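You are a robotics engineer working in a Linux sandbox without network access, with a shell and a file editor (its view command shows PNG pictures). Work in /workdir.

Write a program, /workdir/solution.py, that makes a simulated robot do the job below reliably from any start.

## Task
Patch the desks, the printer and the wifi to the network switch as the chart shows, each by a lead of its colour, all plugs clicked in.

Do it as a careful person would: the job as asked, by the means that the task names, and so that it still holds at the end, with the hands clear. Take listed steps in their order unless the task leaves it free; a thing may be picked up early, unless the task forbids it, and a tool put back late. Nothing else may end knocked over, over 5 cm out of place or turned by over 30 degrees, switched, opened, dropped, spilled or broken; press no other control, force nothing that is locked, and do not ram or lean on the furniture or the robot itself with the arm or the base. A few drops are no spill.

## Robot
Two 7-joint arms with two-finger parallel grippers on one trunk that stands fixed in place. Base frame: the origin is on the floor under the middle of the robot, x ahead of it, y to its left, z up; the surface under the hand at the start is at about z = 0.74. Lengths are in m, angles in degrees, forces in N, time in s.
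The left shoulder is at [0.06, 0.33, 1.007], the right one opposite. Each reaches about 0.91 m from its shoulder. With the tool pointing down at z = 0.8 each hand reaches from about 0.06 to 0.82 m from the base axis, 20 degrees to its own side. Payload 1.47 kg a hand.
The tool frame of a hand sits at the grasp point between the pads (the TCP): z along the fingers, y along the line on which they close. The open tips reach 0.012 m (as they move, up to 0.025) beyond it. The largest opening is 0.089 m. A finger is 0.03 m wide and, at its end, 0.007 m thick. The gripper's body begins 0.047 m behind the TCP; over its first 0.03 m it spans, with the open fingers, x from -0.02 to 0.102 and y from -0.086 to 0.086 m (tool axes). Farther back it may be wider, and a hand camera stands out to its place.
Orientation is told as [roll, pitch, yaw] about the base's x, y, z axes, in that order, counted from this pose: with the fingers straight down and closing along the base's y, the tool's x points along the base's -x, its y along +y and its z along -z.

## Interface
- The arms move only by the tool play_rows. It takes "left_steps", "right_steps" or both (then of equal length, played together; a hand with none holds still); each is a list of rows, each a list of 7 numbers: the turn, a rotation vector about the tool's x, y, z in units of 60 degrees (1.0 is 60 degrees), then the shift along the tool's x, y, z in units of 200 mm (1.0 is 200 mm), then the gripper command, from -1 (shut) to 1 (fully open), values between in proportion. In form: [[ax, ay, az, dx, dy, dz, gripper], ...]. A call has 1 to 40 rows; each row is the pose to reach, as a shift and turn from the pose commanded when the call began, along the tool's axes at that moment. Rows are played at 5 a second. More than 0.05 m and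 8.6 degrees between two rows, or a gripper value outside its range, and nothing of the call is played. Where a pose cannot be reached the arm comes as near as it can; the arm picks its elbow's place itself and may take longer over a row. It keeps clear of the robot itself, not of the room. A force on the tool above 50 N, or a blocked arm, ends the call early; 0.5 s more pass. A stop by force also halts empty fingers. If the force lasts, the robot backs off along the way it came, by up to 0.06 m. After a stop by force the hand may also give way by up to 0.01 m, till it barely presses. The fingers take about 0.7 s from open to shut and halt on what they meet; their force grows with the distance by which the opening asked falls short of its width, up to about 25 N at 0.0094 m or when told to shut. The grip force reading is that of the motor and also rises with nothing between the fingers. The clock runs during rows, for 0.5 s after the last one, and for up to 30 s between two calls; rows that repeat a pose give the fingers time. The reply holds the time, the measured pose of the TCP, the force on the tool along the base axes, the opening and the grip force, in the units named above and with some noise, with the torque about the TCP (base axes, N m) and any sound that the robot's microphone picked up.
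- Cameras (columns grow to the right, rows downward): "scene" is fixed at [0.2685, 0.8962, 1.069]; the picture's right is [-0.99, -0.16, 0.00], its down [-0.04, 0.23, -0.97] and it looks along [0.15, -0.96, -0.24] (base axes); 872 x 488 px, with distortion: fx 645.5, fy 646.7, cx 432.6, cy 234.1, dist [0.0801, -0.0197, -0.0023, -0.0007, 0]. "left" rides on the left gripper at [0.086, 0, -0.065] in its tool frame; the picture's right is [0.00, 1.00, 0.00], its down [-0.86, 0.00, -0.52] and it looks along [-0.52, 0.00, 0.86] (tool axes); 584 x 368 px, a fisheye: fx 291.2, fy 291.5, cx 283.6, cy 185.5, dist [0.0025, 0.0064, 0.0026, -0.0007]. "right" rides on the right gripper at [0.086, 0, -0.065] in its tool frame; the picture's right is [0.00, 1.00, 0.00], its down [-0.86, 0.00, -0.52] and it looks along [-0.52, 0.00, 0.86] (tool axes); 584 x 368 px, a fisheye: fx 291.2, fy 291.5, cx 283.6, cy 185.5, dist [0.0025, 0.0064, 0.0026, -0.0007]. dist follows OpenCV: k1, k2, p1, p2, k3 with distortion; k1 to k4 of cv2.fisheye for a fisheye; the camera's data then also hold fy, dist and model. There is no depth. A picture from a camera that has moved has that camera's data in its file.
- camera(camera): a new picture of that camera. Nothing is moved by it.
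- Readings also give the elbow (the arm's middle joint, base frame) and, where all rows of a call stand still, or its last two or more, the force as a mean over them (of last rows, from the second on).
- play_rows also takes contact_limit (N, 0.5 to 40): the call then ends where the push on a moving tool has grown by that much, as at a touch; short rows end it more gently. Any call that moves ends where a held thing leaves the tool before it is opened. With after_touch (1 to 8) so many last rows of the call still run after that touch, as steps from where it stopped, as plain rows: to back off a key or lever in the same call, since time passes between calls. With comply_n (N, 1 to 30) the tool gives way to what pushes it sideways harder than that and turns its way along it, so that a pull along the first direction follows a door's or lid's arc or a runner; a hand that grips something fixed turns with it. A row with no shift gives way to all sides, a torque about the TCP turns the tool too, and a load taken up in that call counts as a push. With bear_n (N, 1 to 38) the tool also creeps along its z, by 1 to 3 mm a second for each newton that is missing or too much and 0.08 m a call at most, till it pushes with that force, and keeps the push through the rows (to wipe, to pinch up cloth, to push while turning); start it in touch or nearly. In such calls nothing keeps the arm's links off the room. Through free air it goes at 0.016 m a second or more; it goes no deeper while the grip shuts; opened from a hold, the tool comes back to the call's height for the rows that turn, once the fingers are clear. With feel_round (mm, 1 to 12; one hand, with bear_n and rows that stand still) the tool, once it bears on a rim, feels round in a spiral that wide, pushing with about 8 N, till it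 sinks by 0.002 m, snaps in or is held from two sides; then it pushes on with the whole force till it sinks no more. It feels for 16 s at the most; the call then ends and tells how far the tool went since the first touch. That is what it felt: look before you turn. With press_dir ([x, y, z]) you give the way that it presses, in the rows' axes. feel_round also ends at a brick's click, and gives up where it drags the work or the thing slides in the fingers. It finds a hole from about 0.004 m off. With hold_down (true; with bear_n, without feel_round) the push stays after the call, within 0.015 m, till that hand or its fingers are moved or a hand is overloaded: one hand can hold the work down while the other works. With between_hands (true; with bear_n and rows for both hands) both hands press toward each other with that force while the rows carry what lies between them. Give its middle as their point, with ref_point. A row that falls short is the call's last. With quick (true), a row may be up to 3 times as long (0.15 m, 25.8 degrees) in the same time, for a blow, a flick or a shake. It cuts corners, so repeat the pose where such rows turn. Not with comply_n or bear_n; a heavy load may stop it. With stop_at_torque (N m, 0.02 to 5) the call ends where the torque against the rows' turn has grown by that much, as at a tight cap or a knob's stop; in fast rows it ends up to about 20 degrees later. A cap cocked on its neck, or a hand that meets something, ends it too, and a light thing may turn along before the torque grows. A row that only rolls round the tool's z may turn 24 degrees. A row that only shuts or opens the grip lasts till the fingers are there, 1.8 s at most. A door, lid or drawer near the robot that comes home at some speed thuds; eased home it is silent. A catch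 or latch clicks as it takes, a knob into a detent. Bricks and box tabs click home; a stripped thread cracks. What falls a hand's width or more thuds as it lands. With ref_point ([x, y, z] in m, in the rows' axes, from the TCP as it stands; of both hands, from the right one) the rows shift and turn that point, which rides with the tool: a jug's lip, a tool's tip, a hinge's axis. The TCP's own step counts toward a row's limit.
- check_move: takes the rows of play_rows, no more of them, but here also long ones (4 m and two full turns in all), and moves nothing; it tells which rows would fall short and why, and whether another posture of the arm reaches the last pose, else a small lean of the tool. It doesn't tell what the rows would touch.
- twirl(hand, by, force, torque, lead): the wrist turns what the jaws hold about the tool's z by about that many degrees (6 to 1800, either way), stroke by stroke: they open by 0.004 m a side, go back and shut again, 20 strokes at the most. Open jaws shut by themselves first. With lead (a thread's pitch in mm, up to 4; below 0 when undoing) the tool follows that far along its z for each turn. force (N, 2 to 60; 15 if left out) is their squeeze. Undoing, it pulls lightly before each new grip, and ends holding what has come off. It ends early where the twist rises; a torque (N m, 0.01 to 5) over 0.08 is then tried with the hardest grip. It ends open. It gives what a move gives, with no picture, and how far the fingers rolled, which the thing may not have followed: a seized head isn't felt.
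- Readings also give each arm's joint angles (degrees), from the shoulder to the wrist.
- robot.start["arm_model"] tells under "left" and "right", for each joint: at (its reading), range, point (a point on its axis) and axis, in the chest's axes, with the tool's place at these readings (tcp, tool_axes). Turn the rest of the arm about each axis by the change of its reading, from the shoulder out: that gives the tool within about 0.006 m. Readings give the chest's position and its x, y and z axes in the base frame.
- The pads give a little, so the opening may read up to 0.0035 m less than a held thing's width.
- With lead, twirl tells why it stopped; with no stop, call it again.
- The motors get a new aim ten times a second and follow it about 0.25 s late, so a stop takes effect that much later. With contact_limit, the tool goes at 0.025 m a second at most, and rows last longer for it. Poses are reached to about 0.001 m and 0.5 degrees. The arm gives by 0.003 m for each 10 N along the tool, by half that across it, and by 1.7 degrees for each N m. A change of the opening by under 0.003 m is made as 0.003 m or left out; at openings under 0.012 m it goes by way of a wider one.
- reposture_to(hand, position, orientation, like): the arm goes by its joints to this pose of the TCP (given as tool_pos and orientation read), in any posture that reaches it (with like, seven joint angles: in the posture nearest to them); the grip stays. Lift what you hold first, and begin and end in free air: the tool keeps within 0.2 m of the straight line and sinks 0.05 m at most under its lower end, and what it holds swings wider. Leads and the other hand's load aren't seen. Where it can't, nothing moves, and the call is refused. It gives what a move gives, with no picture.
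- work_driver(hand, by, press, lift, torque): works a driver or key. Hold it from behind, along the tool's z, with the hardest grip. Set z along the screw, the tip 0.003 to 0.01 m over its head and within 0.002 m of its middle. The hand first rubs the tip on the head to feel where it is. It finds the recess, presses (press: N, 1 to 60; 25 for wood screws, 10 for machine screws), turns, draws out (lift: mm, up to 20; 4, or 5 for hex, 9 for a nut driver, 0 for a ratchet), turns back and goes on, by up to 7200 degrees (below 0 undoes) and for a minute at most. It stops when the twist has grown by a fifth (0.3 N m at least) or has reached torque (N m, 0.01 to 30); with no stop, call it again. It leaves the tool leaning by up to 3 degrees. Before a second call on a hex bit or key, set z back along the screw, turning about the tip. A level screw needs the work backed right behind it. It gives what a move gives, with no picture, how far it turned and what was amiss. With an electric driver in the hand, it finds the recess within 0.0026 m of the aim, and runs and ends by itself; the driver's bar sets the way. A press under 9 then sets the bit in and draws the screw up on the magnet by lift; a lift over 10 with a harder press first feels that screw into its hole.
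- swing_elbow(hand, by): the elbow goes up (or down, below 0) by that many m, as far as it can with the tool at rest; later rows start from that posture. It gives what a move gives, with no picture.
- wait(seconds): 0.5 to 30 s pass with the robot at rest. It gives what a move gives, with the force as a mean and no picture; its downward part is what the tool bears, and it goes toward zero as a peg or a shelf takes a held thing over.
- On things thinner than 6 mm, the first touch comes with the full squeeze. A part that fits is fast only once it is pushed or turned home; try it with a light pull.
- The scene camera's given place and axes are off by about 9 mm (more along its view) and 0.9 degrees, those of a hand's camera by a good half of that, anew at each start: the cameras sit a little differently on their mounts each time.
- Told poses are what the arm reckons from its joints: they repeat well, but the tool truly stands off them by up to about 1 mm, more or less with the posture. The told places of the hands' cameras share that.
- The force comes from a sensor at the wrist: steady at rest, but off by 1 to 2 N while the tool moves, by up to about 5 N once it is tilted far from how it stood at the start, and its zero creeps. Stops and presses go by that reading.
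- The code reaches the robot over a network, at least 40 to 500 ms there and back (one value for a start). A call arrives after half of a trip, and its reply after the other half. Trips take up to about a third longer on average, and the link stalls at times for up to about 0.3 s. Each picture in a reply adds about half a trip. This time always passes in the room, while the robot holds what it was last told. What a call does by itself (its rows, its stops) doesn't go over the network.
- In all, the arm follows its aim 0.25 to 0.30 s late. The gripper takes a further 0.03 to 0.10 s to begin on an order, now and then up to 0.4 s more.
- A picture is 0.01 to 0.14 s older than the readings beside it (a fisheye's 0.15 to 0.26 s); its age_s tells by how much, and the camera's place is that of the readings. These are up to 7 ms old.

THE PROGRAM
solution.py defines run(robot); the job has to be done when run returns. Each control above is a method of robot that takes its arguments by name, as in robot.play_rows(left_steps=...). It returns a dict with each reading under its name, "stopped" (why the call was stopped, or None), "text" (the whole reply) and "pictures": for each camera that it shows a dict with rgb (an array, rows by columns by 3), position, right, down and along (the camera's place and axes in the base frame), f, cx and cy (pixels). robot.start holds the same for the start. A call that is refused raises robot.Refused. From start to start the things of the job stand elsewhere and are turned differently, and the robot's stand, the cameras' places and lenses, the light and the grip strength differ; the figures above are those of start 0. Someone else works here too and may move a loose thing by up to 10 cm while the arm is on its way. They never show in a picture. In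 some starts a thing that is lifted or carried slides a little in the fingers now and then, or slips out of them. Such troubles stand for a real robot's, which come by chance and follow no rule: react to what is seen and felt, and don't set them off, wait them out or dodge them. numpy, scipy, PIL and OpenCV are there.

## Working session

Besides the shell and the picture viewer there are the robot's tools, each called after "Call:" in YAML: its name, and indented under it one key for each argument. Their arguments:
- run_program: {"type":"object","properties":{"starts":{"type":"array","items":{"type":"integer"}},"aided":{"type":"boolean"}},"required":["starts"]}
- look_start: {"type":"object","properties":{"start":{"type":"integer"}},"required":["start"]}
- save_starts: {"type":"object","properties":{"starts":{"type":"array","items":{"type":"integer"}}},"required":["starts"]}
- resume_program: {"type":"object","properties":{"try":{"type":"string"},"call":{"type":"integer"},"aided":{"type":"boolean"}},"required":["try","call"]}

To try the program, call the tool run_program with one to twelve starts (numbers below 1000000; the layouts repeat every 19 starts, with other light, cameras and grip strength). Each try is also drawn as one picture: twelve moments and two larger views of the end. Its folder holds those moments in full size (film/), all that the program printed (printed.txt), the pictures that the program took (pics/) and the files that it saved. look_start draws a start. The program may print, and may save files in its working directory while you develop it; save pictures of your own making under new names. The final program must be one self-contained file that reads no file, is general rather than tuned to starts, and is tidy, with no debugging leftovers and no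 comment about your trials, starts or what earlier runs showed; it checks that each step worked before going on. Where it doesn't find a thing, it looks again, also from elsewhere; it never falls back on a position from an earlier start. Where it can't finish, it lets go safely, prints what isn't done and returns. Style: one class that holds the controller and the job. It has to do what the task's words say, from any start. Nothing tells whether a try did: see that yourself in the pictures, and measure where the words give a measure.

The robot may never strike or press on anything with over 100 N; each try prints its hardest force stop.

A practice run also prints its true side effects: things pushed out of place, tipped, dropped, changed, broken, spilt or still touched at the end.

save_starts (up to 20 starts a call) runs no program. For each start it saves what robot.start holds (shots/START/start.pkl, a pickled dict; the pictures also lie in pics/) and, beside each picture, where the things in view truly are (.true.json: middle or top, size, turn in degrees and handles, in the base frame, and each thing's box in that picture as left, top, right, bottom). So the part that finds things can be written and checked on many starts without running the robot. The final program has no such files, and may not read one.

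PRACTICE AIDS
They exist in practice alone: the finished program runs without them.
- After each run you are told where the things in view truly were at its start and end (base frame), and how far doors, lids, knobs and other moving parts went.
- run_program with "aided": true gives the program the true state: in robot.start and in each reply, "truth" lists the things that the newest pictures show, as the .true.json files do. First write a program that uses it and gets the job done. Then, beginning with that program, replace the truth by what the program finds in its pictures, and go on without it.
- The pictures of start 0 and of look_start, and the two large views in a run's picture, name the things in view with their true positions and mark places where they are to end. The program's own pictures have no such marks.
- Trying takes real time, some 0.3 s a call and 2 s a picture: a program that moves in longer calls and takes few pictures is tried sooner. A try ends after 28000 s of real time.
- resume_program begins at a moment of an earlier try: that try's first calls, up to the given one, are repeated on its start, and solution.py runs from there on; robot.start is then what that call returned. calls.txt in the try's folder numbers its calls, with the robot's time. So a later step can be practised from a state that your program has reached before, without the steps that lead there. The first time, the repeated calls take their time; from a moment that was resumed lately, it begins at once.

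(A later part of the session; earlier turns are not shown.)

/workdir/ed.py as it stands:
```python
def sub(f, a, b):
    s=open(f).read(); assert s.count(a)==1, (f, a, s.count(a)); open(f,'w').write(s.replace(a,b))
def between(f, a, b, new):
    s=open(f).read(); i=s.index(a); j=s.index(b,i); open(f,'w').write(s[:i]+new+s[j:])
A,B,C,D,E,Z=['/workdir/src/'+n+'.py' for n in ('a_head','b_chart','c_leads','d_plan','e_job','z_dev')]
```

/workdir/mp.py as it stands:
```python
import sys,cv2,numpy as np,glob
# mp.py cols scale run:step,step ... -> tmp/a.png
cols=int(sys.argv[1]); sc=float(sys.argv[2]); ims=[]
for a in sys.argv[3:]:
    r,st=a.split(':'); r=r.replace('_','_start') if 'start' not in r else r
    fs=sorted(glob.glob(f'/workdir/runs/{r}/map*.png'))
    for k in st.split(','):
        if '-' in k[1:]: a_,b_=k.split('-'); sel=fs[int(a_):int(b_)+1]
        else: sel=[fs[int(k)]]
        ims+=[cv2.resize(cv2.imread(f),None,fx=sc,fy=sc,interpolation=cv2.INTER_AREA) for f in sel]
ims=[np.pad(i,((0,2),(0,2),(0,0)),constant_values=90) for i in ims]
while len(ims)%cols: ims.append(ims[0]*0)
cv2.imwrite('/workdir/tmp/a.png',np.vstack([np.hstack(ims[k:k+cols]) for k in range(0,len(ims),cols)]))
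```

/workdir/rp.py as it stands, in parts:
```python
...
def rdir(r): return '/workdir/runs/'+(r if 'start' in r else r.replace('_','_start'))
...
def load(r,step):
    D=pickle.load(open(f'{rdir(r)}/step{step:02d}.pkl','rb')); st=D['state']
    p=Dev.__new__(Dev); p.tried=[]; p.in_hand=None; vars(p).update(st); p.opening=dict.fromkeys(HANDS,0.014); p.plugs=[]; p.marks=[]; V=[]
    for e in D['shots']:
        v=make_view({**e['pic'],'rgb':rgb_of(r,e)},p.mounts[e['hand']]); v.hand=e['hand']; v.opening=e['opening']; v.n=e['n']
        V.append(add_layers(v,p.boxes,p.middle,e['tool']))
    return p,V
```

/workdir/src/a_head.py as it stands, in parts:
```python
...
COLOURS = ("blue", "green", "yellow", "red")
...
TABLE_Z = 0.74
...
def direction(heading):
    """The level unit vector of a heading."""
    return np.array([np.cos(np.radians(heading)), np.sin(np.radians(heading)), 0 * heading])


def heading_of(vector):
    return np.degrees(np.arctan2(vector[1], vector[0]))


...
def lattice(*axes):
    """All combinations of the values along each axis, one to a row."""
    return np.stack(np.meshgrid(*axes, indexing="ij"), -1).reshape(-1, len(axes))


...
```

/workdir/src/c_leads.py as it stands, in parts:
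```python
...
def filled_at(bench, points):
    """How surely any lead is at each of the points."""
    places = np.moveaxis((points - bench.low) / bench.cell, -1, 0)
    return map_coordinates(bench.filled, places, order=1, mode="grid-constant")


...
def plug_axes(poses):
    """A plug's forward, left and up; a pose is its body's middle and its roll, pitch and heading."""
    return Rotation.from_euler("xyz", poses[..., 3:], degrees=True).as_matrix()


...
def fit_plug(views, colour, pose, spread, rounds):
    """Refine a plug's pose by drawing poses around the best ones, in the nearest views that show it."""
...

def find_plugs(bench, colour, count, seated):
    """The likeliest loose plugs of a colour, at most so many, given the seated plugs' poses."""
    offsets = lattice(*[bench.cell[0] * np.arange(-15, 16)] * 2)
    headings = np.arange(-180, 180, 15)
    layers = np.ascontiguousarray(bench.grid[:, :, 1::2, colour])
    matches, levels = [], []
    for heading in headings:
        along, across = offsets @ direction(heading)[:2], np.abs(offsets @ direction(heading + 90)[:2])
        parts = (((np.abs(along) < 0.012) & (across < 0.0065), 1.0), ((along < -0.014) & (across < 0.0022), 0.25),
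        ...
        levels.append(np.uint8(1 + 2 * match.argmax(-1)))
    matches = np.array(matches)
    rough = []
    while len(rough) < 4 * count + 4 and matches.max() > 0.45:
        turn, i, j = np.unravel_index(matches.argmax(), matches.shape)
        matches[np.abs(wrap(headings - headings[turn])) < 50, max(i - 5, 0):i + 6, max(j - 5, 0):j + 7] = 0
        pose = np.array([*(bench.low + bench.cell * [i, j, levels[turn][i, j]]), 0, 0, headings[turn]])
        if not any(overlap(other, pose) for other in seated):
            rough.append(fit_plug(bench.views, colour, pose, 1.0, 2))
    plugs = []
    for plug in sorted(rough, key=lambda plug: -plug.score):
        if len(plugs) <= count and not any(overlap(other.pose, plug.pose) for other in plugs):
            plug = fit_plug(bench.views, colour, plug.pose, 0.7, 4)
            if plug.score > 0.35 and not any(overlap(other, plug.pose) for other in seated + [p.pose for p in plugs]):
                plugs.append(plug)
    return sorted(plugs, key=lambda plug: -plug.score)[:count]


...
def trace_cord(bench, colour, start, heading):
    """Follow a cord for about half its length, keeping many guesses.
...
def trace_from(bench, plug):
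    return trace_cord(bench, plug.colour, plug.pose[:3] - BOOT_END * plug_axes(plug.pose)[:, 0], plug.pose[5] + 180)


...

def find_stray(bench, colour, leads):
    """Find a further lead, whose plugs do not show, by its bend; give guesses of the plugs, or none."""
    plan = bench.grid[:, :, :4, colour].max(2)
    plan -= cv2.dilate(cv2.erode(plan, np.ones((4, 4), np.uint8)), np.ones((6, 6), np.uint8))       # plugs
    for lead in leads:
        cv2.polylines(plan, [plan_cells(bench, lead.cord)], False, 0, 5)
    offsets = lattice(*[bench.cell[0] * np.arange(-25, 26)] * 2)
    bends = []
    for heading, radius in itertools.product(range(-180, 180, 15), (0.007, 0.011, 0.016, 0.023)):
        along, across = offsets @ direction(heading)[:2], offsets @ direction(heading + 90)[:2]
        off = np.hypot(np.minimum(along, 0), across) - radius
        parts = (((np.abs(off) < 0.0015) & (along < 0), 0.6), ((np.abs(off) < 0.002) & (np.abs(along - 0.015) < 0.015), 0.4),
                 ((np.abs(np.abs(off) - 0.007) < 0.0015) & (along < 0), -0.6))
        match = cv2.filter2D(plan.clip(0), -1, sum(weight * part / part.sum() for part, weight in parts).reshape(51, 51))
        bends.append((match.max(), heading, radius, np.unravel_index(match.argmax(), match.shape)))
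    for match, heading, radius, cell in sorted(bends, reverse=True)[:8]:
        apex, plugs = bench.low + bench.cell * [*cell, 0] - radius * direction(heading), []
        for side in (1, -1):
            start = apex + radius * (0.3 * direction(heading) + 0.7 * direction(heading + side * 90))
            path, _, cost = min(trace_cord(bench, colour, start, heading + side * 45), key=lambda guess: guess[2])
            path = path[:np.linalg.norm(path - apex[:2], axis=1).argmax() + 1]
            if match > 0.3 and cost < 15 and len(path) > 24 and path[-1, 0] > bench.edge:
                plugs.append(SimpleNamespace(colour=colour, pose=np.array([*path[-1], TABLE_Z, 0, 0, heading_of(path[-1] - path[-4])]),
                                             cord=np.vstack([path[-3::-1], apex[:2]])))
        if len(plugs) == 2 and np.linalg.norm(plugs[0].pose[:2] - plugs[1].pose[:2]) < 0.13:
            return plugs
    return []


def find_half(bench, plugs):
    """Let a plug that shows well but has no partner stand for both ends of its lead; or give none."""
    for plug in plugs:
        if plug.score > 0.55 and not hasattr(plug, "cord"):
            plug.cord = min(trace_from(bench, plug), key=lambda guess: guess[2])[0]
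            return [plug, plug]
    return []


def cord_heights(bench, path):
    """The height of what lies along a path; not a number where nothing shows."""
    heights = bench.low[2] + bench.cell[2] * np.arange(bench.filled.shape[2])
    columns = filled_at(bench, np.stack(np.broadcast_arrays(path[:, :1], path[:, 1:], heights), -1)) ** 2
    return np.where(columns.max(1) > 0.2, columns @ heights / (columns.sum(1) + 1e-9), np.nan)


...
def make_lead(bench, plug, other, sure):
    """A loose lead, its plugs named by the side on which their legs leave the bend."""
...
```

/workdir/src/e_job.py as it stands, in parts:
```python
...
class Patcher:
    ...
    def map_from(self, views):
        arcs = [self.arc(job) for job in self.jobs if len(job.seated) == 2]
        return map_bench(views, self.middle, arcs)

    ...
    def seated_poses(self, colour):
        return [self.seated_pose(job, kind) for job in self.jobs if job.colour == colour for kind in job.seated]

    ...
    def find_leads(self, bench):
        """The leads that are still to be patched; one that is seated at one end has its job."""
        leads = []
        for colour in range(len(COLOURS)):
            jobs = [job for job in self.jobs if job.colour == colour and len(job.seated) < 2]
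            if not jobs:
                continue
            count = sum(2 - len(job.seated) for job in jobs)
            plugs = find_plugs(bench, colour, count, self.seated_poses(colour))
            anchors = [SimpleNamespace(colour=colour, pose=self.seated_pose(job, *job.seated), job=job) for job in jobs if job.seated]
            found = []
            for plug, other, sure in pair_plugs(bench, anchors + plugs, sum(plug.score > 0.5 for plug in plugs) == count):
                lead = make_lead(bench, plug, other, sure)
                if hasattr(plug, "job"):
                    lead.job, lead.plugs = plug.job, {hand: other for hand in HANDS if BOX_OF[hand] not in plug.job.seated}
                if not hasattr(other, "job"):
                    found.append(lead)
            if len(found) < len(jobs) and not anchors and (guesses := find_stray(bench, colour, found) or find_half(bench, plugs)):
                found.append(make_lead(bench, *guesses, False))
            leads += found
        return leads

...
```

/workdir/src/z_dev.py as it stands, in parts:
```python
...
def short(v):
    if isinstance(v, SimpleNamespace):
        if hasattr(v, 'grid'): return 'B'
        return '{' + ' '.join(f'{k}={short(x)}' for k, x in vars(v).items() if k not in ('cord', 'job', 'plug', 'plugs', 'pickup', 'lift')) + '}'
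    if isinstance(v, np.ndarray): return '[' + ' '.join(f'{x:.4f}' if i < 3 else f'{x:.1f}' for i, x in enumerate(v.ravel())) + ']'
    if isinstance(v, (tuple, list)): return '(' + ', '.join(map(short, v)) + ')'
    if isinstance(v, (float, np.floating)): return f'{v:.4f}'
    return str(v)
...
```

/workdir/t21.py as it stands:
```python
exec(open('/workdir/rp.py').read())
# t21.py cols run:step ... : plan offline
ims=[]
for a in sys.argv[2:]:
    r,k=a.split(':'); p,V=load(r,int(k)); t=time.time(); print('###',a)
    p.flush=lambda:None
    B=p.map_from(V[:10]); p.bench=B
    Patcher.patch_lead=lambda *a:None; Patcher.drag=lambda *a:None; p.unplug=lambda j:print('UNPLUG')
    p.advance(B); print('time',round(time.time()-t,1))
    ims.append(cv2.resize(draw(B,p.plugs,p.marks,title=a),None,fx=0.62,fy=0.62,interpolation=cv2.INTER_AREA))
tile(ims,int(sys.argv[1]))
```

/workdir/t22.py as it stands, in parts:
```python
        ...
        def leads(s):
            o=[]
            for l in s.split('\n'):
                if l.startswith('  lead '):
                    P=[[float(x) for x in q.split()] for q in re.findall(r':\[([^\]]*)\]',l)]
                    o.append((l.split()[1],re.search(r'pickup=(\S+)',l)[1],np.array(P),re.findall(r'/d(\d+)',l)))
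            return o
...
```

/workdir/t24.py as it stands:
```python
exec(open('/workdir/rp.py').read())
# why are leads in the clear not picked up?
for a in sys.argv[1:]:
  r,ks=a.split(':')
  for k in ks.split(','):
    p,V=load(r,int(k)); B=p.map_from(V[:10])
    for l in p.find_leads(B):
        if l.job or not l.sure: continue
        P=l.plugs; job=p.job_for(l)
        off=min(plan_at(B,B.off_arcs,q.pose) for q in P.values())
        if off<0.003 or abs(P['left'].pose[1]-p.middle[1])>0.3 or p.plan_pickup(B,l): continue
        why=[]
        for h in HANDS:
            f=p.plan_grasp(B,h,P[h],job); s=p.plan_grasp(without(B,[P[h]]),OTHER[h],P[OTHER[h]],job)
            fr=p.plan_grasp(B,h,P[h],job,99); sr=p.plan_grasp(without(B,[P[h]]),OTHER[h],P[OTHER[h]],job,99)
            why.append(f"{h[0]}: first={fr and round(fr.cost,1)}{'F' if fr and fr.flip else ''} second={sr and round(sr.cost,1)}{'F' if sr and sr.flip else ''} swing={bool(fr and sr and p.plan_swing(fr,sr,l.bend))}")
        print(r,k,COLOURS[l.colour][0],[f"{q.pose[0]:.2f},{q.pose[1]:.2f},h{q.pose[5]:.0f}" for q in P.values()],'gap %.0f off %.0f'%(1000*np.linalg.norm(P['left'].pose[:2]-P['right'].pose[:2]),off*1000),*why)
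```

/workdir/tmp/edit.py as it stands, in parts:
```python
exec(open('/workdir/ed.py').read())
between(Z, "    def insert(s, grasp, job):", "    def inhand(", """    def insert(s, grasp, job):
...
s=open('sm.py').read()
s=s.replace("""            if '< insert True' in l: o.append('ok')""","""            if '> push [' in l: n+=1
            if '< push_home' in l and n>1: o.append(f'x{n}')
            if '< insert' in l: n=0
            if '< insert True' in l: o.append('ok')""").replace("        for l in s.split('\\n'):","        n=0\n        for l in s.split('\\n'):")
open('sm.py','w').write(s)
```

View /workdir/tmp/a.png

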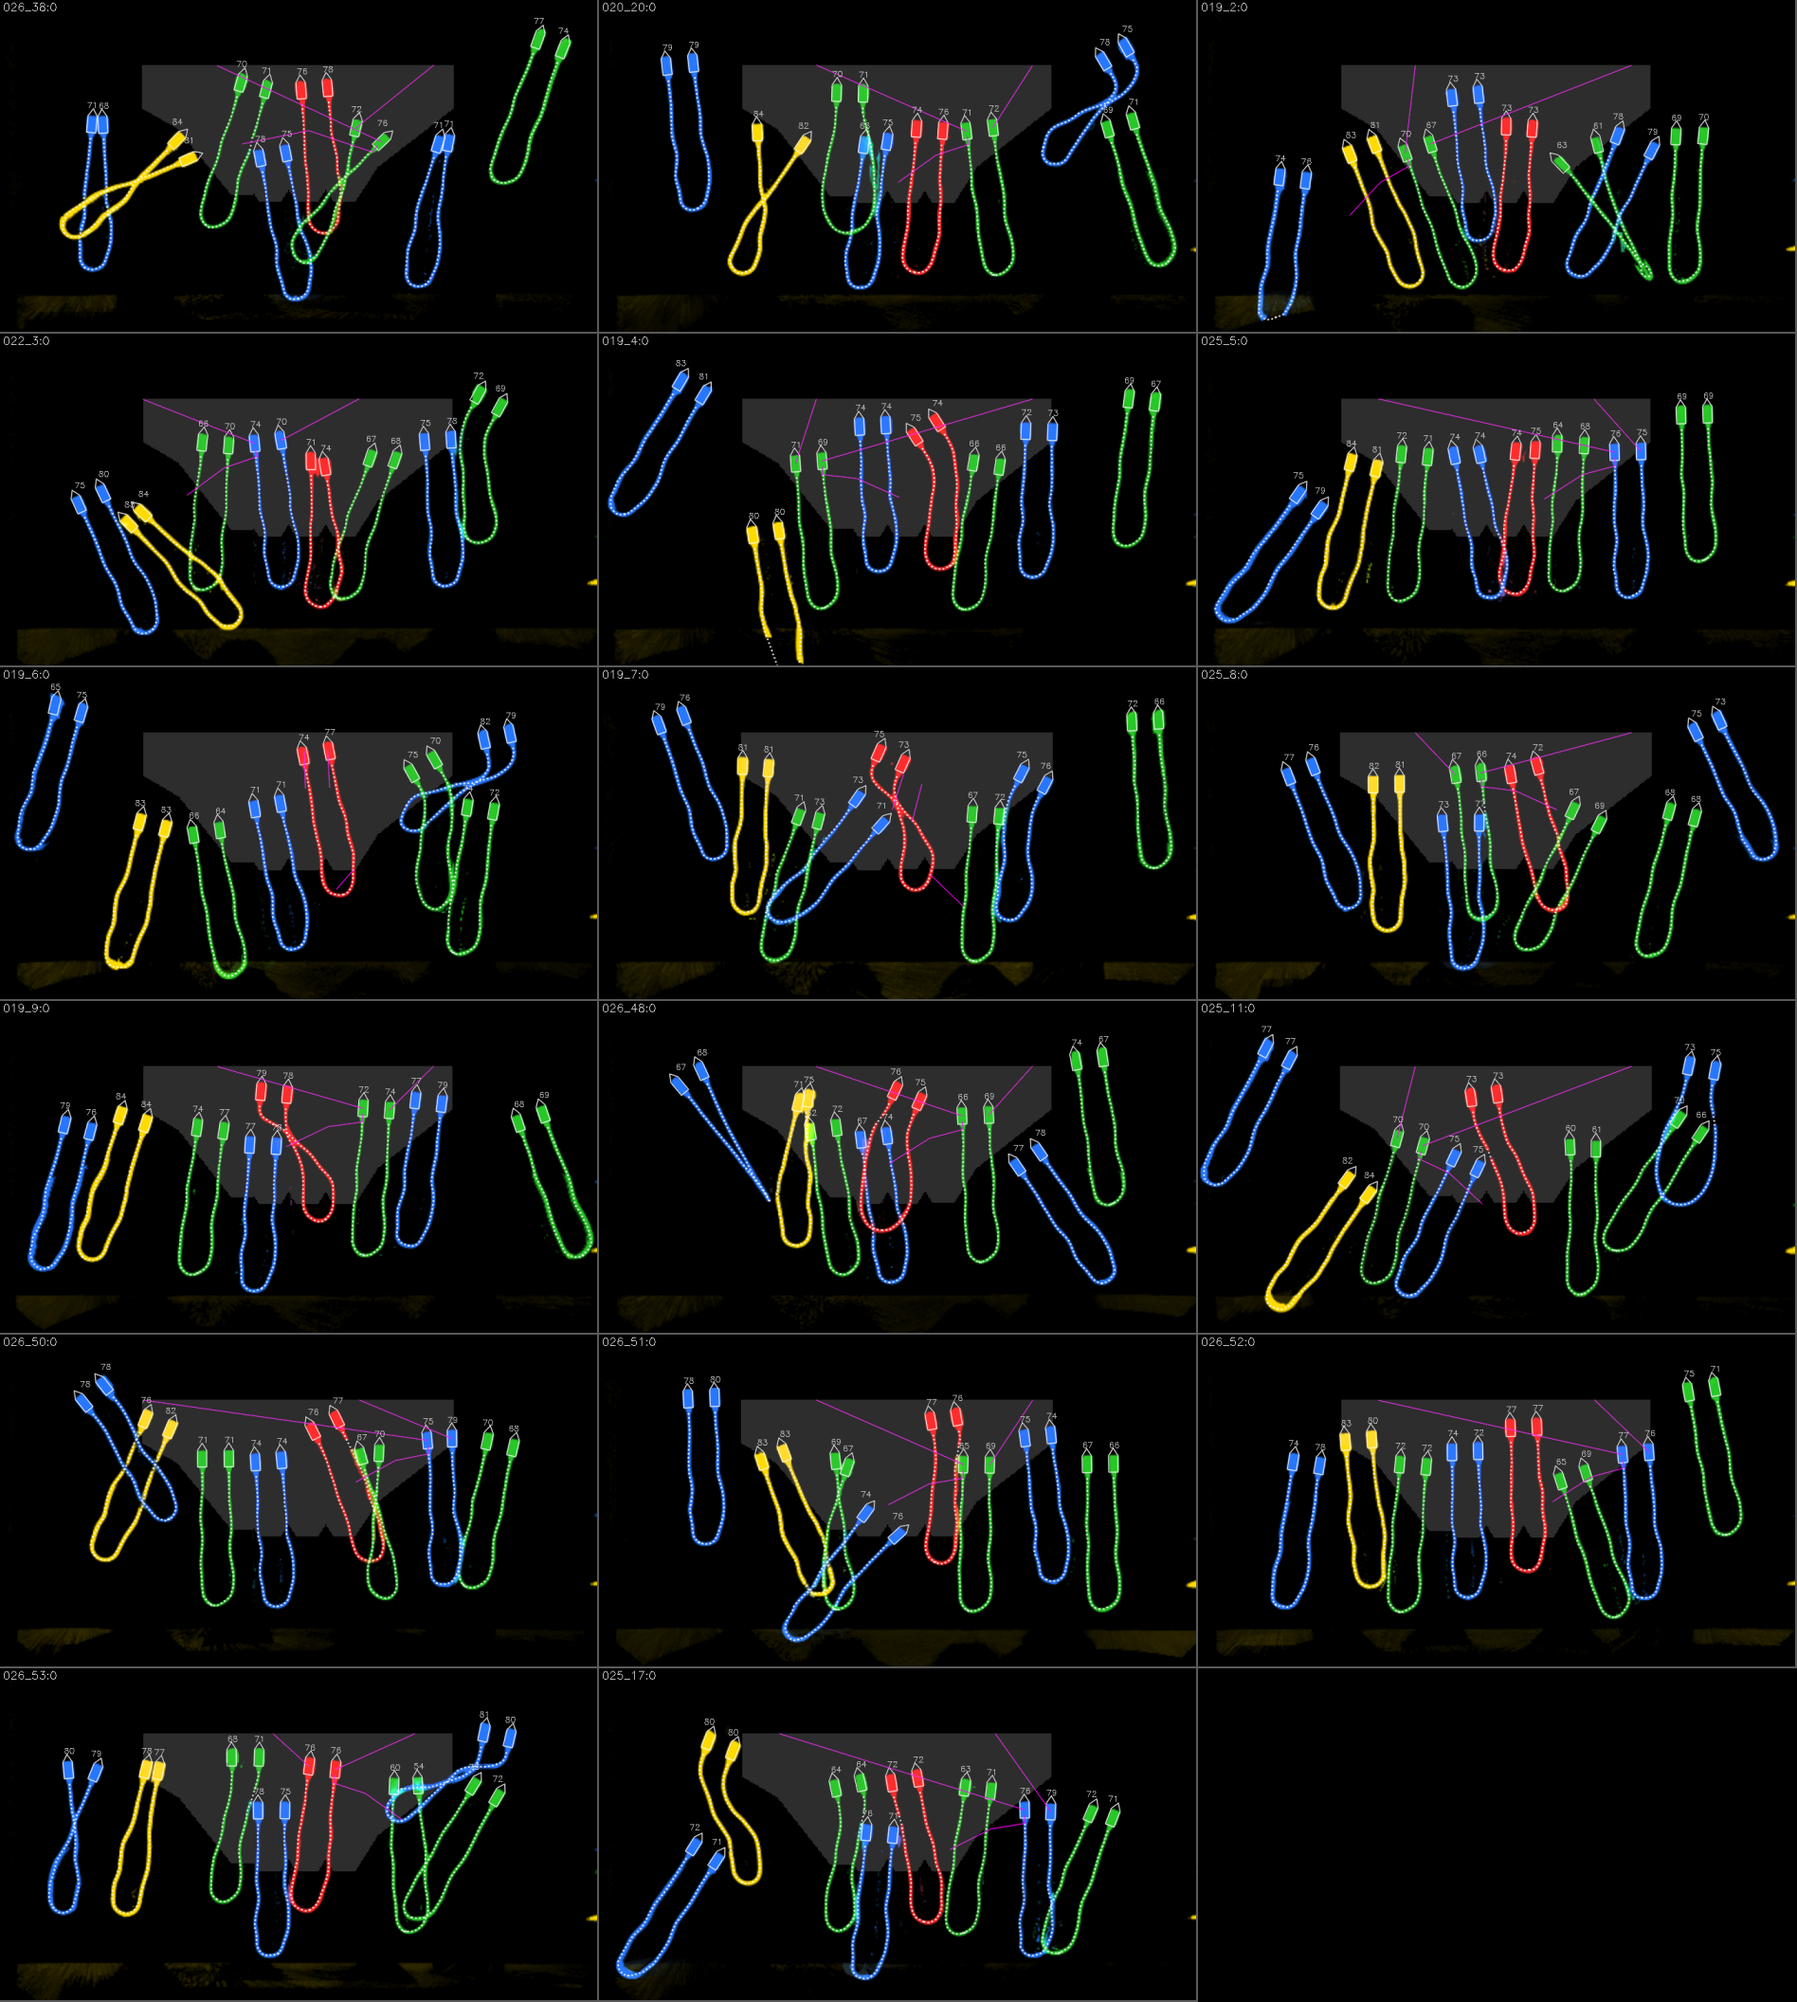

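```bash
cd /workdir && grep -B4 -A1 "< take 0.0000" runs/026_start*/out.txt | cut -c6-250 | sed 's/J=\[[^]]*\]//' | head -70; grep -c "left the tool" runs/02*/out.txt | grep -v ":0"
```

```text
026_start53/out.txt-      #166 t=259.6 r n=1 cl=None p=[0.4704, 0.1681, 0.8299] o=[0.0, 0.1, -17.6] F=[0.0, 0.2, 0.1] w=0.0275  ez=1.18
026_start53/out.txt-  > take right [0.4708 0.1677 0.7695 0.0 0.0 -17.9] 
026_start53/out.txt-      #167 t=263.6 r n=16 cl=3 p=[0.4714, 0.1674, 0.7745] o=[0.0, 0.0, -18.1] F=[0.0, -0.2, 0.3] w=0.0275  ez=1.16 stopped in row 16 (right hand): the force on the tool changed by as much as wa
026_start53/out.txt-      #168 t=264.4 r n=1 cl=None p=[0.4711, 0.1673, 0.7757] o=[0.0, 0.0, -18.1] F=[0.0, 0.2, -0.2] w=0.0275  ez=1.15
026_start53/out.txt:  < take 0.0000
026_start53/out.txt-      #169 t=265.3 r n=1 cl=None p=[0.4711, 0.1674, 0.7758] o=[0.0, 0.0, -18.1] F=[-0.1, 0.0, -0.1] w=0.0275  ez=1.15

026_start53/out.txt-      #184 t=285.4 r n=1 cl=None p=[0.4686, 0.1718, 0.8306] o=[-0.1, -0.3, -20.4] F=[0.4, 0.1, 0.2] w=0.0275  ez=1.18
026_start53/out.txt-  > take right [0.4687 0.1715 0.7695 0.0 0.0 -20.5] 
026_start53/out.txt-      #185 t=289.4 r n=16 cl=3 p=[0.4682, 0.1714, 0.7748] o=[0.1, 0.1, -20.4] F=[-0.1, -0.2, 0.2] w=0.0275  ez=1.16 stopped in row 16 (right hand): the force on the tool changed by as much as w
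026_start53/out.txt-      #186 t=290.2 r n=1 cl=None p=[0.468, 0.1714, 0.7757] o=[0.1, 0.1, -20.4] F=[0.0, 0.2, -0.3] w=0.0275  ez=1.16
026_start53/out.txt:  < take 0.0000
026_start53/out.txt-      #187 t=291.2 r n=1 cl=None p=[0.4681, 0.1714, 0.7757] o=[0.1, 0.1, -20.4] F=[0.0, 0.1, 0.1] w=0.0275  ez=1.16

026_start53/out.txt-      #652 t=1085.8 r n=4 cl=None p=[0.3775, -0.0514, 0.8454] o=[-0.1, 0.0, -19.6] F=[0.3, 0.1, 0.3] w=0.0136  ez=1.30
026_start53/out.txt-  > take right [0.3780 -0.0519 0.7656 0.0 0.0 -19.7] 
026_start53/out.txt-      #653 t=1090.7 r n=20 cl=3 p=[0.3784, -0.0517, 0.7685] o=[-0.2, 0.1, -19.6] F=[0.7, -0.3, 1.8] w=0.0136  ez=1.28 stopped in row 20 (right hand): the force on the tool changed by as much 
026_start53/out.txt-      #654 t=1091.5 r n=1 cl=None p=[0.3778, -0.0523, 0.7696] o=[-0.2, 0.0, -19.6] F=[0.3, -0.1, 0.3] w=0.0136  ez=1.28
026_start53/out.txt:  < take 0.0000
026_start53/out.txt-      #655 t=1092.3 r n=1 cl=None p=[0.378, -0.0522, 0.7697] o=[-0.1, 0.0, -19.6] F=[0.3, -0.2, 0.4] w=0.0136  ez=1.28

026_start53/out.txt-      #675 t=1124.2 r n=4 cl=None p=[0.3885, -0.0553, 0.8448] o=[0.0, 0.0, -21.7] F=[0.5, -0.1, 0.6] w=0.0136  ez=1.30
026_start53/out.txt-  > take right [0.3893 -0.0563 0.7660 0.0 0.0 -21.8] 
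026_start53/out.txt-      #676 t=1129.3 r n=20 cl=3 p=[0.3893, -0.0561, 0.7691] o=[-0.1, 0.0, -22.1] F=[0.6, 0.3, 0.7] w=0.0136  ez=1.28 stopped in row 20 (right hand): the force on the tool changed by as much as
026_start53/out.txt-      #677 t=1130.1 r n=1 cl=None p=[0.389, -0.0565, 0.7703] o=[0.0, 0.0, -22.1] F=[0.4, 0.0, 0.2] w=0.0136  ez=1.28
026_start53/out.txt:  < take 0.0000
026_start53/out.txt-      #678 t=1131.0 r n=1 cl=None p=[0.3891, -0.0563, 0.7703] o=[0.0, 0.0, -22.1] F=[0.7, -0.2, 0.4] w=0.0136  ez=1.28

026_start53/out.txt-  > take left [0.4545 0.4418 0.7640 0.0 0.0 184.4] 
026_start53/out.txt-      #825 t=1369.7 l n=20 cl=3 p=[0.4552, 0.4416, 0.7685] o=[-0.2, 0.1, -175.3] F=[0.1, -0.3, 0.9] w=0.0144  ez=1.28
026_start53/out.txt-      #826 t=1370.8 l n=1 cl=3 p=[0.4557, 0.4415, 0.7676] o=[-0.2, 0.2, -175.3] F=[0.4, -0.6, -0.2] w=0.0144  ez=1.28 stopped in row 1 (left hand): the force on the tool changed by as much as w
026_start53/out.txt-      #827 t=1371.7 l n=1 cl=None p=[0.4555, 0.4415, 0.7687] o=[-0.2, 0.2, -175.3] F=[0.4, -0.4, -0.1] w=0.0144  ez=1.28
026_start53/out.txt:  < take 0.0000
026_start53/out.txt-      #828 t=1372.5 l n=1 cl=None p=[0.4556, 0.4415, 0.7687] o=[-0.2, 0.2, -175.3] F=[0.3, -0.4, -0.1] w=0.0144  ez=1.28

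026_start53/out.txt-      #881 t=1469.3 l n=4 cl=None p=[0.4155, 0.3439, 0.8442] o=[0.0, 0.0, 3.8] F=[0.2, -0.2, -0.2] w=0.0144  ez=1.30
026_start53/out.txt-  > take left [0.4160 0.3438 0.7656 0.0 0.0 4.1] 
026_start53/out.txt-      #882 t=1474.2 l n=20 cl=3 p=[0.4165, 0.3424, 0.7698] o=[0.0, 0.1, 4.2] F=[0.0, -0.9, 2.4] w=0.0144  ez=1.29 stopped in row 20 (left hand): the force on the tool changed by as much a
026_start53/out.txt-      #883 t=1475.0 l n=1 cl=None p=[0.4159, 0.3433, 0.7702] o=[0.1, 0.0, 4.2] F=[0.4, -0.7, -0.6] w=0.0144  ez=1.29
026_start53/out.txt:  < take 0.0000
026_start53/out.txt-      #884 t=1475.9 l n=1 cl=None p=[0.4159, 0.3434, 0.7701] o=[0.0, 0.0, 4.3] F=[0.1, -0.4, -0.4] w=0.0144  ez=1.29
runs/020_start27/out.txt:1
runs/023_start19/out.txt:1
runs/026_start51/out.txt:1
```

```bash
cd /workdir && python3 mp.py 2 1.0 026_53:13,19,21,23; grep "DRAG" runs/026_start53/out.txt | cut -c1-200 | tail -12
```

```text
  DRAG swingl green {hold={hand=right pose=[0.3780 -0.0519 0.7656 0.0 0.0 -19.7] opening=0.0140 index=5 cost=1.3414} route=([0.3780 -0.0519 0.8156 0.0 0.0 -19.7], [0.4054 -0.0881 0.8156 0.0 0.0 -24.7]
  DRAG swingl green {hold={hand=right pose=[0.3893 -0.0563 0.7660 0.0 0.0 -21.8] opening=0.0140 index=3 cost=1.3908} route=([0.3893 -0.0563 0.8160 0.0 0.0 -21.8], [0.4163 -0.0935 0.8160 0.0 0.0 -26.8]
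  DRAG draw green {hold={hand=left pose=[0.2187 -0.0377 0.7635 0.0 0.0 146.7] opening=0.0140 index=49 cost=0.6355} route=([0.2187 -0.0377 0.7935 0.0 0.0 146.7], [0.2164 -0.0188 0.7935 0.0 0.0 142.7], 
  DRAG swingr green {hold={hand=right pose=[0.3047 -0.1019 0.7643 0.0 0.0 -49.8] opening=0.0140 index=3 cost=0.2826} route=([0.3047 -0.1019 0.8143 0.0 0.0 -49.8], [0.3292 -0.1336 0.8143 0.0 0.0 -49.8]
  DRAG draw green {hold={hand=right pose=[0.2240 -0.0954 0.7635 0.0 0.0 -22.2] opening=0.0140 index=27 cost=0.5341} route=([0.2240 -0.0954 0.7935 0.0 0.0 -22.2], [0.2108 -0.1063 0.7935 0.0 0.0 -18.0],
  DRAG swingl green {hold={hand=right pose=[0.3333 -0.0824 0.7643 0.0 0.0 -1.0] opening=0.0140 index=5 cost=0.4713} route=([0.3333 -0.0824 0.8143 0.0 0.0 -1.0], [0.3515 -0.1012 0.8143 0.0 0.0 -6.0], [
  DRAG swingr blue {hold={hand=left pose=[0.4545 0.4418 0.7640 0.0 0.0 184.4] opening=0.0140 index=3 cost=2.7958} route=([0.4545 0.4418 0.8140 0.0 0.0 184.4], [0.4175 0.2715 0.8140 0.0 0.0 144.4], [0.
  DRAG swingr blue {hold={hand=left pose=[0.4545 0.4415 0.7641 0.0 0.0 187.2] opening=0.0140 index=3 cost=3.2597} route=([0.4545 0.4415 0.8141 0.0 0.0 187.2], [0.4018 0.2794 0.8141 0.0 0.0 147.2], [0.
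  DRAG swingl blue {hold={hand=left pose=[0.4160 0.3438 0.7656 0.0 0.0 4.1] opening=0.0140 index=5 cost=0.9214} route=([0.4160 0.3438 0.8156 0.0 0.0 4.1], [0.4153 0.3595 0.8156 0.0 0.0 9.1], [0.4132 0
  DRAG swingl blue {hold={hand=left pose=[0.4152 0.3460 0.7684 0.0 0.0 5.1] opening=0.0140 index=5 cost=1.2595} route=([0.4152 0.3460 0.8184 0.0 0.0 5.1], [0.4142 0.3617 0.8184 0.0 0.0 10.1], [0.4118 
  DRAG draw yellow {hold={hand=left pose=[0.3810 0.3132 0.7635 0.0 0.0 9.2] opening=0.0140 index=57 cost=1.2021} route=([0.3810 0.3132 0.7935 0.0 0.0 9.2], [0.3371 0.2736 0.7935 0.0 0.0 21.6], [0.2880
  DRAG swingr yellow {hold={hand=left pose=[0.3515 0.2674 0.7664 0.0 0.0 27.2] opening=0.0140 index=3 cost=0.2677} route=([0.3515 0.2674 0.8164 0.0 0.0 27.2], [0.3505 0.1474 0.8164 0.0 0.0 -12.8], [0.
```

View /workdir/tmp/a.png

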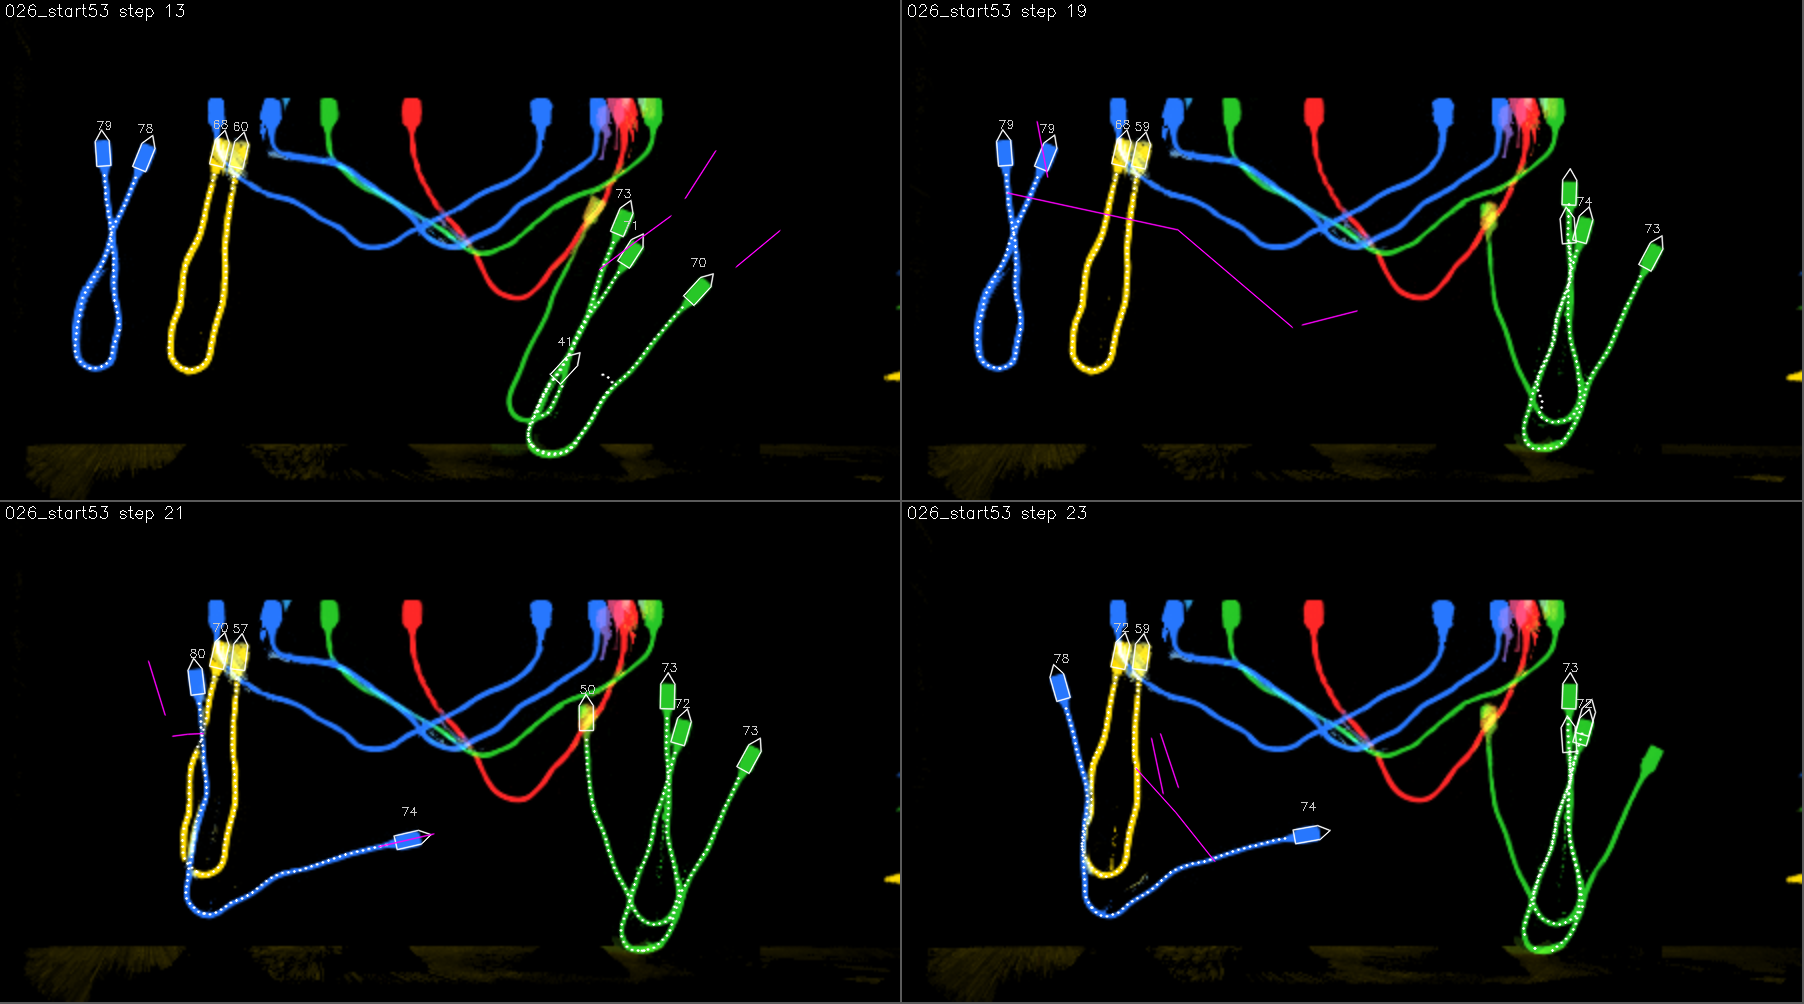

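```bash
cd /workdir && cat > t31.py <<'E'
exec(open('/workdir/rp.py').read())
for a in sys.argv[2:]:
    r,ks=a.split(':')
    for k in ks.split(','):
        p,V=load(r,int(k)); B=p.map_from(V[:10]); c=int(sys.argv[1]); print('##',r,k)
        for q in find_plugs(B,c,8,p.seated_poses(c)): print('  ',short(q.pose),round(q.score,2), 'hull',round(float(filled_at(B,q.pose[:3]+lattice([-.008,0,.008],[-.004,0,.004],[-.003,.003])@plug_axes(q.pose).T).mean()),2))
E
python3 t31.py 1 026_53:4,8,9,13,19,23; python3 t24.py 026_53:23
```

```text
## 026_53 4
   [0.4704 -0.1656 0.7461 0.0 -1.8 -31.4] 0.73 hull 1.0
   [0.4531 -0.2013 0.7463 0.0 -1.5 -30.6] 0.71 hull 1.0
   [0.4717 -0.0826 0.7461 0.0 2.5 5.0] 0.5 hull 0.95
   [0.3370 -0.0880 0.7468 0.0 -2.6 162.8] 0.42 hull 0.28
   [0.2724 -0.0929 0.7462 0.0 -1.7 133.4] 0.39 hull 0.57
   [0.4752 -0.0524 0.7468 0.0 3.7 91.3] 0.37 hull 0.57
   [0.4805 -0.0890 0.7748 0.0 4.0 -61.5] 0.36 hull 0.21
   [0.4202 -0.1878 0.7474 0.0 -5.6 157.8] 0.35 hull 0.26
## 026_53 8
   [0.4054 -0.1995 0.7469 0.0 -4.4 -25.5] 0.75 hull 1.0
   [0.4259 -0.1329 0.7459 0.0 -1.7 -15.0] 0.73 hull 1.0
   [0.4524 -0.1003 0.7466 0.0 -0.7 6.3] 0.55 hull 1.0
   [0.2996 -0.1057 0.7467 0.0 -0.1 167.9] 0.42 hull 0.51
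   [0.3426 -0.1151 0.7458 0.0 -1.1 -21.1] 0.41 hull 0.43
   [0.4644 -0.0496 0.7463 0.0 -3.2 5.1] 0.4 hull 0.95
   [0.2385 -0.0830 0.7469 0.0 -0.8 160.9] 0.39 hull 0.43
## 026_53 9
   [0.4054 -0.1994 0.7473 0.0 -3.8 -25.4] 0.75 hull 1.0
   [0.4517 -0.1048 0.7470 0.0 -2.4 6.6] 0.72 hull 1.0
   [0.4242 -0.1340 0.7468 0.0 -6.1 -12.5] 0.45 hull 0.99
   [0.2852 -0.1033 0.7474 0.0 -2.6 166.4] 0.43 hull 0.38
   [0.3336 -0.1171 0.7462 0.0 2.9 -17.9] 0.41 hull 0.32
   [0.2506 -0.0832 0.7475 0.0 -0.1 0.5] 0.4 hull 0.24
   [0.4634 -0.0497 0.7465 0.0 -3.5 5.1] 0.39 hull 0.95
   [0.2136 -0.0930 0.7475 0.0 -7.0 -157.9] 0.35 hull 0.29
## 026_53 13
   [0.4251 -0.0744 0.7468 0.0 1.1 -22.7] 0.73 hull 1.0
   [0.3935 -0.0830 0.7472 0.0 -0.2 -32.6] 0.71 hull 1.0
   [0.3561 -0.1498 0.7458 0.0 -0.6 -42.4] 0.7 hull 1.0
   [0.3528 -0.0511 0.7460 0.0 -1.9 -26.0] 0.43 hull 0.44
   [0.2686 -0.0109 0.7481 0.0 -4.0 158.4] 0.42 hull 0.41
   [0.1984 0.0077 0.7461 0.0 -2.2 87.1] 0.38 hull 0.44
   [0.2303 0.0133 0.7474 0.0 -8.7 127.1] 0.38 hull 0.6
   [0.4373 -0.0456 0.7489 0.0 -5.6 -22.5] 0.37 hull 0.85
## 026_53 19
   [0.4177 -0.1334 0.7461 0.0 -1.0 -15.7] 0.74 hull 1.0
   [0.4531 -0.1199 0.7464 0.0 3.0 -2.4] 0.74 hull 1.0
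   [0.3907 -0.2014 0.7463 0.0 0.2 -28.1] 0.73 hull 1.0
   [0.4316 -0.0384 0.7486 0.0 1.8 1.9] 0.5 hull 0.88
   [0.3905 -0.1204 0.7467 0.0 -5.0 154.4] 0.5 hull 0.39
   [0.2328 -0.1228 0.7462 0.0 2.9 151.7] 0.45 hull 0.51
   [0.2627 -0.1334 0.7486 0.0 -7.1 -14.8] 0.42 hull 0.33
   [0.2047 -0.0850 0.7473 0.0 -6.2 85.9] 0.39 hull 0.41
## 026_53 23
   [0.3903 -0.2014 0.7471 0.0 -0.4 -28.7] 0.73 hull 1.0
   [0.4532 -0.1200 0.7463 0.0 1.4 -2.5] 0.73 hull 1.0
   [0.4175 -0.1336 0.7462 0.0 -1.2 -16.0] 0.72 hull 1.0
   [0.3911 -0.1206 0.7466 0.0 -4.8 153.9] 0.5 hull 0.38
   [0.4312 -0.0388 0.7465 0.0 2.3 0.3] 0.49 hull 0.92
   [0.2646 -0.1340 0.7474 0.0 -5.3 -13.5] 0.44 hull 0.33
   [0.2045 -0.0862 0.7460 0.0 -1.1 86.6] 0.4 hull 0.4
  pairs green False 1 [0.73, 0.73, 0.72, 0.5]
```

```bash
cd /workdir && cp -r src old/src_026b && python3 - <<'E'
exec(open('/workdir/ed.py').read())
sub(C,'''def find_plugs(bench, colour, count, seated):''','''def solid_plug(bench, colour, pose, spread, rounds):
    """A fitted plug whose score is lessened by the share of its body that is seen to be empty."""
    plug = fit_plug(bench.views, colour, pose, spread, rounds)
    body = lattice([-0.008, 0, 0.008], [-0.004, 0, 0.004], [-0.003, 0.003])
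    plug.score *= min(filled_at(bench, plug.pose[:3] + body @ plug_axes(plug.pose).T).mean() / 0.85, 1) ** 2
    return plug


def find_plugs(bench, colour, count, seated):''')
sub(C,'''rough.append(fit_plug(bench.views, colour, pose, 1.0, 2))''','''rough.append(solid_plug(bench, colour, pose, 1.0, 2))''')
sub(C,'''            plug = fit_plug(bench.views, colour, plug.pose, 0.7, 4)
            if plug.score > 0.35 and''','''            plug = solid_plug(bench, colour, plug.pose, 0.7, 4)
            if plug.score > 0.15 and''')
E
cat > t32.py <<'E'
exec(open('/workdir/rp.py').read())
for r in sys.argv[1:]:
    n=len(glob.glob(rdir(r)+'/step*.pkl'))
    for k in range(0,n,3):
        try: p,V=load(r,k)
        except Exception as e: continue
        B=p.map_from(V[:10])
        for c in range(4):
            count=sum(2-len(j.seated) for j in p.jobs if j.colour==c)
            if count:
                P=find_plugs(B,c,count+1,p.seated_poses(c)); s=[round(float(q.score),2) for q in P]+[0]*9
                print(r,k,COLOURS[c],count,'last',s[count-1],'next',s[count],flush=True)
E
(python3 t32.py 026_38 026_48 026_50 026_51 026_52 026_53 020_20 020_22 > tmp/s1.txt &  python3 t32.py 023_19 023_29 023_31 023_32 023_33 023_34 020_24 020_27 > tmp/s2.txt; wait); cat tmp/s1.txt tmp/s2.txt | wc -l; cat tmp/s1.txt tmp/s2.txt | awk '$6<0.45 || $8>0.25' | paste - - - | column -t
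```

```text
388bash: column: command not found
```

```bash
cd /workdir && cat tmp/s1.txt tmp/s2.txt | awk '$6<0.45 || $8>0.3' | sed 's/last //;s/next //' | paste -d'|' - - - -
```

```text
026_38 0 yellow 2 0.81 0.34|026_38 3 yellow 2 0.81 0.36|026_48 3 green 4 0 0|026_48 6 green 4 0 0
026_48 9 yellow 2 0 0|026_48 18 blue 2 0.3 0.2|026_50 9 blue 2 0.78 0.34|026_51 3 red 2 0 0
026_51 6 red 2 0 0|026_51 9 yellow 2 0.27 0|026_51 9 red 2 0 0|026_51 12 yellow 2 0.18 0
026_51 12 red 2 0 0|026_51 15 yellow 2 0.18 0|026_51 15 red 2 0 0|026_51 18 red 2 0 0
026_51 21 red 2 0 0|026_51 24 red 2 0 0|026_52 6 blue 4 0.35 0|026_53 3 green 6 0.37 0.19
026_53 6 green 4 0.35 0.18|026_53 6 yellow 2 0.43 0|026_53 9 green 4 0.39 0|026_53 12 green 4 0.37 0
026_53 15 green 4 0 0|026_53 15 yellow 2 0.43 0|026_53 18 green 4 0.19 0|026_53 21 yellow 2 0.38 0
020_20 3 blue 6 0.59 0.33|020_20 6 blue 6 0 0|020_20 9 blue 6 0.35 0.29|020_20 12 blue 6 0.73 0.41
020_20 21 yellow 2 0 0|020_20 24 blue 2 0.76 0.31|020_20 24 yellow 2 0 0|020_22 18 green 4 0.16 0
020_22 18 yellow 2 0 0|020_22 21 green 4 0 0|020_22 21 yellow 2 0 0|020_22 24 green 4 0.27 0
020_22 24 yellow 2 0 0|023_19 0 yellow 2 0.84 0.33|023_19 3 yellow 2 0.84 0.35|023_19 6 yellow 2 0.84 0.33
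023_19 9 blue 6 0 0|023_19 9 green 4 0.23 0|023_19 9 yellow 2 0.4 0.24|023_19 12 blue 6 0 0
023_19 12 green 4 0 0|023_19 15 blue 6 0 0|023_19 18 blue 6 0.3 0|023_19 21 blue 4 0 0
023_19 24 blue 4 0.23 0|023_29 6 blue 6 0 0|023_29 9 blue 6 0 0|023_29 12 blue 6 0 0
023_31 24 yellow 2 0.47 0.43|023_32 3 blue 6 0.27 0.17|023_32 6 blue 6 0.19 0|023_32 9 blue 6 0 0
023_32 12 blue 6 0.19 0|023_32 15 blue 6 0.33 0.21|023_32 18 blue 4 0.18 0.18|023_32 18 green 2 0.57 0.32
023_32 18 yellow 2 0.43 0|023_32 21 blue 4 0.16 0.16|023_32 21 green 2 0.52 0.37|023_32 21 yellow 2 0.44 0
023_32 24 blue 4 0.28 0|023_32 24 green 2 0.57 0.35|023_33 6 green 4 0.4 0|023_33 6 yellow 2 0.41 0
023_33 9 green 4 0.41 0|023_33 9 yellow 2 0.17 0|023_33 12 green 4 0.39 0|023_33 12 yellow 2 0.8 0.33
023_33 15 yellow 2 0.8 0.31|023_34 0 blue 6 0.7 0.32|023_34 3 blue 6 0.3 0.23|023_34 6 blue 6 0.31 0.27
023_34 6 green 4 0.32 0|023_34 9 blue 6 0.31 0.24|023_34 9 green 4 0.33 0|023_34 12 blue 6 0.32 0.26
023_34 15 blue 6 0.24 0.17|023_34 18 blue 6 0.41 0.2|023_34 21 blue 6 0.31 0.24|023_34 24 blue 6 0.18 0
020_27 6 green 2 0.43 0|020_27 9 green 2 0.42 0|020_27 12 green 2 0.43 0|020_27 15 blue 4 0.71 0.38
020_27 21 blue 4 0 0|020_27 24 blue 2 0 0|020_27 24 green 2 0.42 0|
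```

```bash
cd /workdir && python3 - <<'E'
exec(open('/workdir/ed.py').read())
sub(C,'if plug.score > 0.15 and','if plug.score > 0.25 and')
between(C,'def find_half(bench, plugs):','def cord_heights','''def find_half(bench, plugs, leads):
    """Follow the cord of a plug that has no partner round its bend; give the plug and a guess of the other, or none."""
    for plug in plugs:
        if not hasattr(plug, "cord"):
            path, heading, cost = min(trace_from(bench, plug), key=lambda guess: guess[2])
            if (plug.score > 0.55 or cost < 15) and not retraces(path, leads):
                plug.cord = path
                return [plug, guess_end(bench, plug.colour, path[-1], path[-1], heading, leads) or plug]
    return []


''')
between(C,'''        apex, plugs = bench.low + bench.cell * [*cell, 0]''','''            return plugs
    return []''','''        apex = (bench.low + bench.cell * [*cell, 0] - radius * direction(heading))[:2]
        plugs = [guess_end(bench, colour, apex, apex + 0.76 * radius * direction(heading + side * 67)[:2], heading + side * 45, leads)
                 for side in (1, -1)]
        if match > 0.3 and all(plugs) and np.linalg.norm(plugs[0].pose[:2] - plugs[1].pose[:2]) < 0.13:
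''')
sub(C,'''def find_stray(bench, colour, leads):''','''def retraces(path, leads):
    """Whether most of a path runs along the cord of one of these leads."""
    return any(np.mean(np.linalg.norm(path[:, None] - lead.cord, axis=-1).min(1) < 0.004) > 0.75 for lead in leads)


def guess_end(bench, colour, apex, start, heading, leads):
    """A guess of the plug that a cord leads to from its bend; none if the cord is lost or is one of these leads'."""
    path, _, cost = min(trace_cord(bench, colour, np.array([*start, TABLE_Z]), heading), key=lambda guess: guess[2])
    path = path[:np.linalg.norm(path - apex, axis=1).argmax() + 1]
    if cost < 15 and len(path) > 24 and path[-1, 0] > bench.edge and not retraces(path, leads):
        return SimpleNamespace(colour=colour, pose=np.array([*path[-1], TABLE_Z, 0, 0, heading_of(path[-1] - path[-4])]),
                               cord=np.vstack([path[-3:0:-1], apex]))
    return None


def find_stray(bench, colour, leads):''')
sub(E,'''            if len(found) < len(jobs) and not anchors and (guesses := find_stray(bench, colour, found) or find_half(bench, plugs)):
                found.append(make_lead(bench, *guesses, False))''','''            while len(found) < len(jobs) and not anchors and (ends := find_half(bench, plugs, found) or find_stray(bench, colour, found)):
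                found.append(make_lead(bench, *ends, False))''')
sub(E,'sum(plug.score > 0.5 for plug in plugs) == count','sum(plug.score > 0.45 for plug in plugs) == count')
E
sed -n '/^def find_stray/,/^def find_half/p' src/c_leads.py | tail -12; python3 t21.py 3 026_48:3 026_48:9 026_48:18 026_51:9 026_51:12 026_52:6 026_53:4 026_53:9 026_53:15 026_53:18 020_20:6 023_29:6 023_34:3 023_19:9 023_32:6 > tmp/o.txt
```

```text
        match = cv2.filter2D(plan.clip(0), -1, sum(weight * part / part.sum() for part, weight in parts).reshape(51, 51))
        bends.append((match.max(), heading, radius, np.unravel_index(match.argmax(), match.shape)))
    for match, heading, radius, cell in sorted(bends, reverse=True)[:8]:
        apex = (bench.low + bench.cell * [*cell, 0] - radius * direction(heading))[:2]
        plugs = [guess_end(bench, colour, apex, apex + 0.76 * radius * direction(heading + side * 67)[:2], heading + side * 45, leads)
                 for side in (1, -1)]
        if match > 0.3 and all(plugs) and np.linalg.norm(plugs[0].pose[:2] - plugs[1].pose[:2]) < 0.13:
            return plugs
    return []


def find_half(bench, plugs, leads):
```

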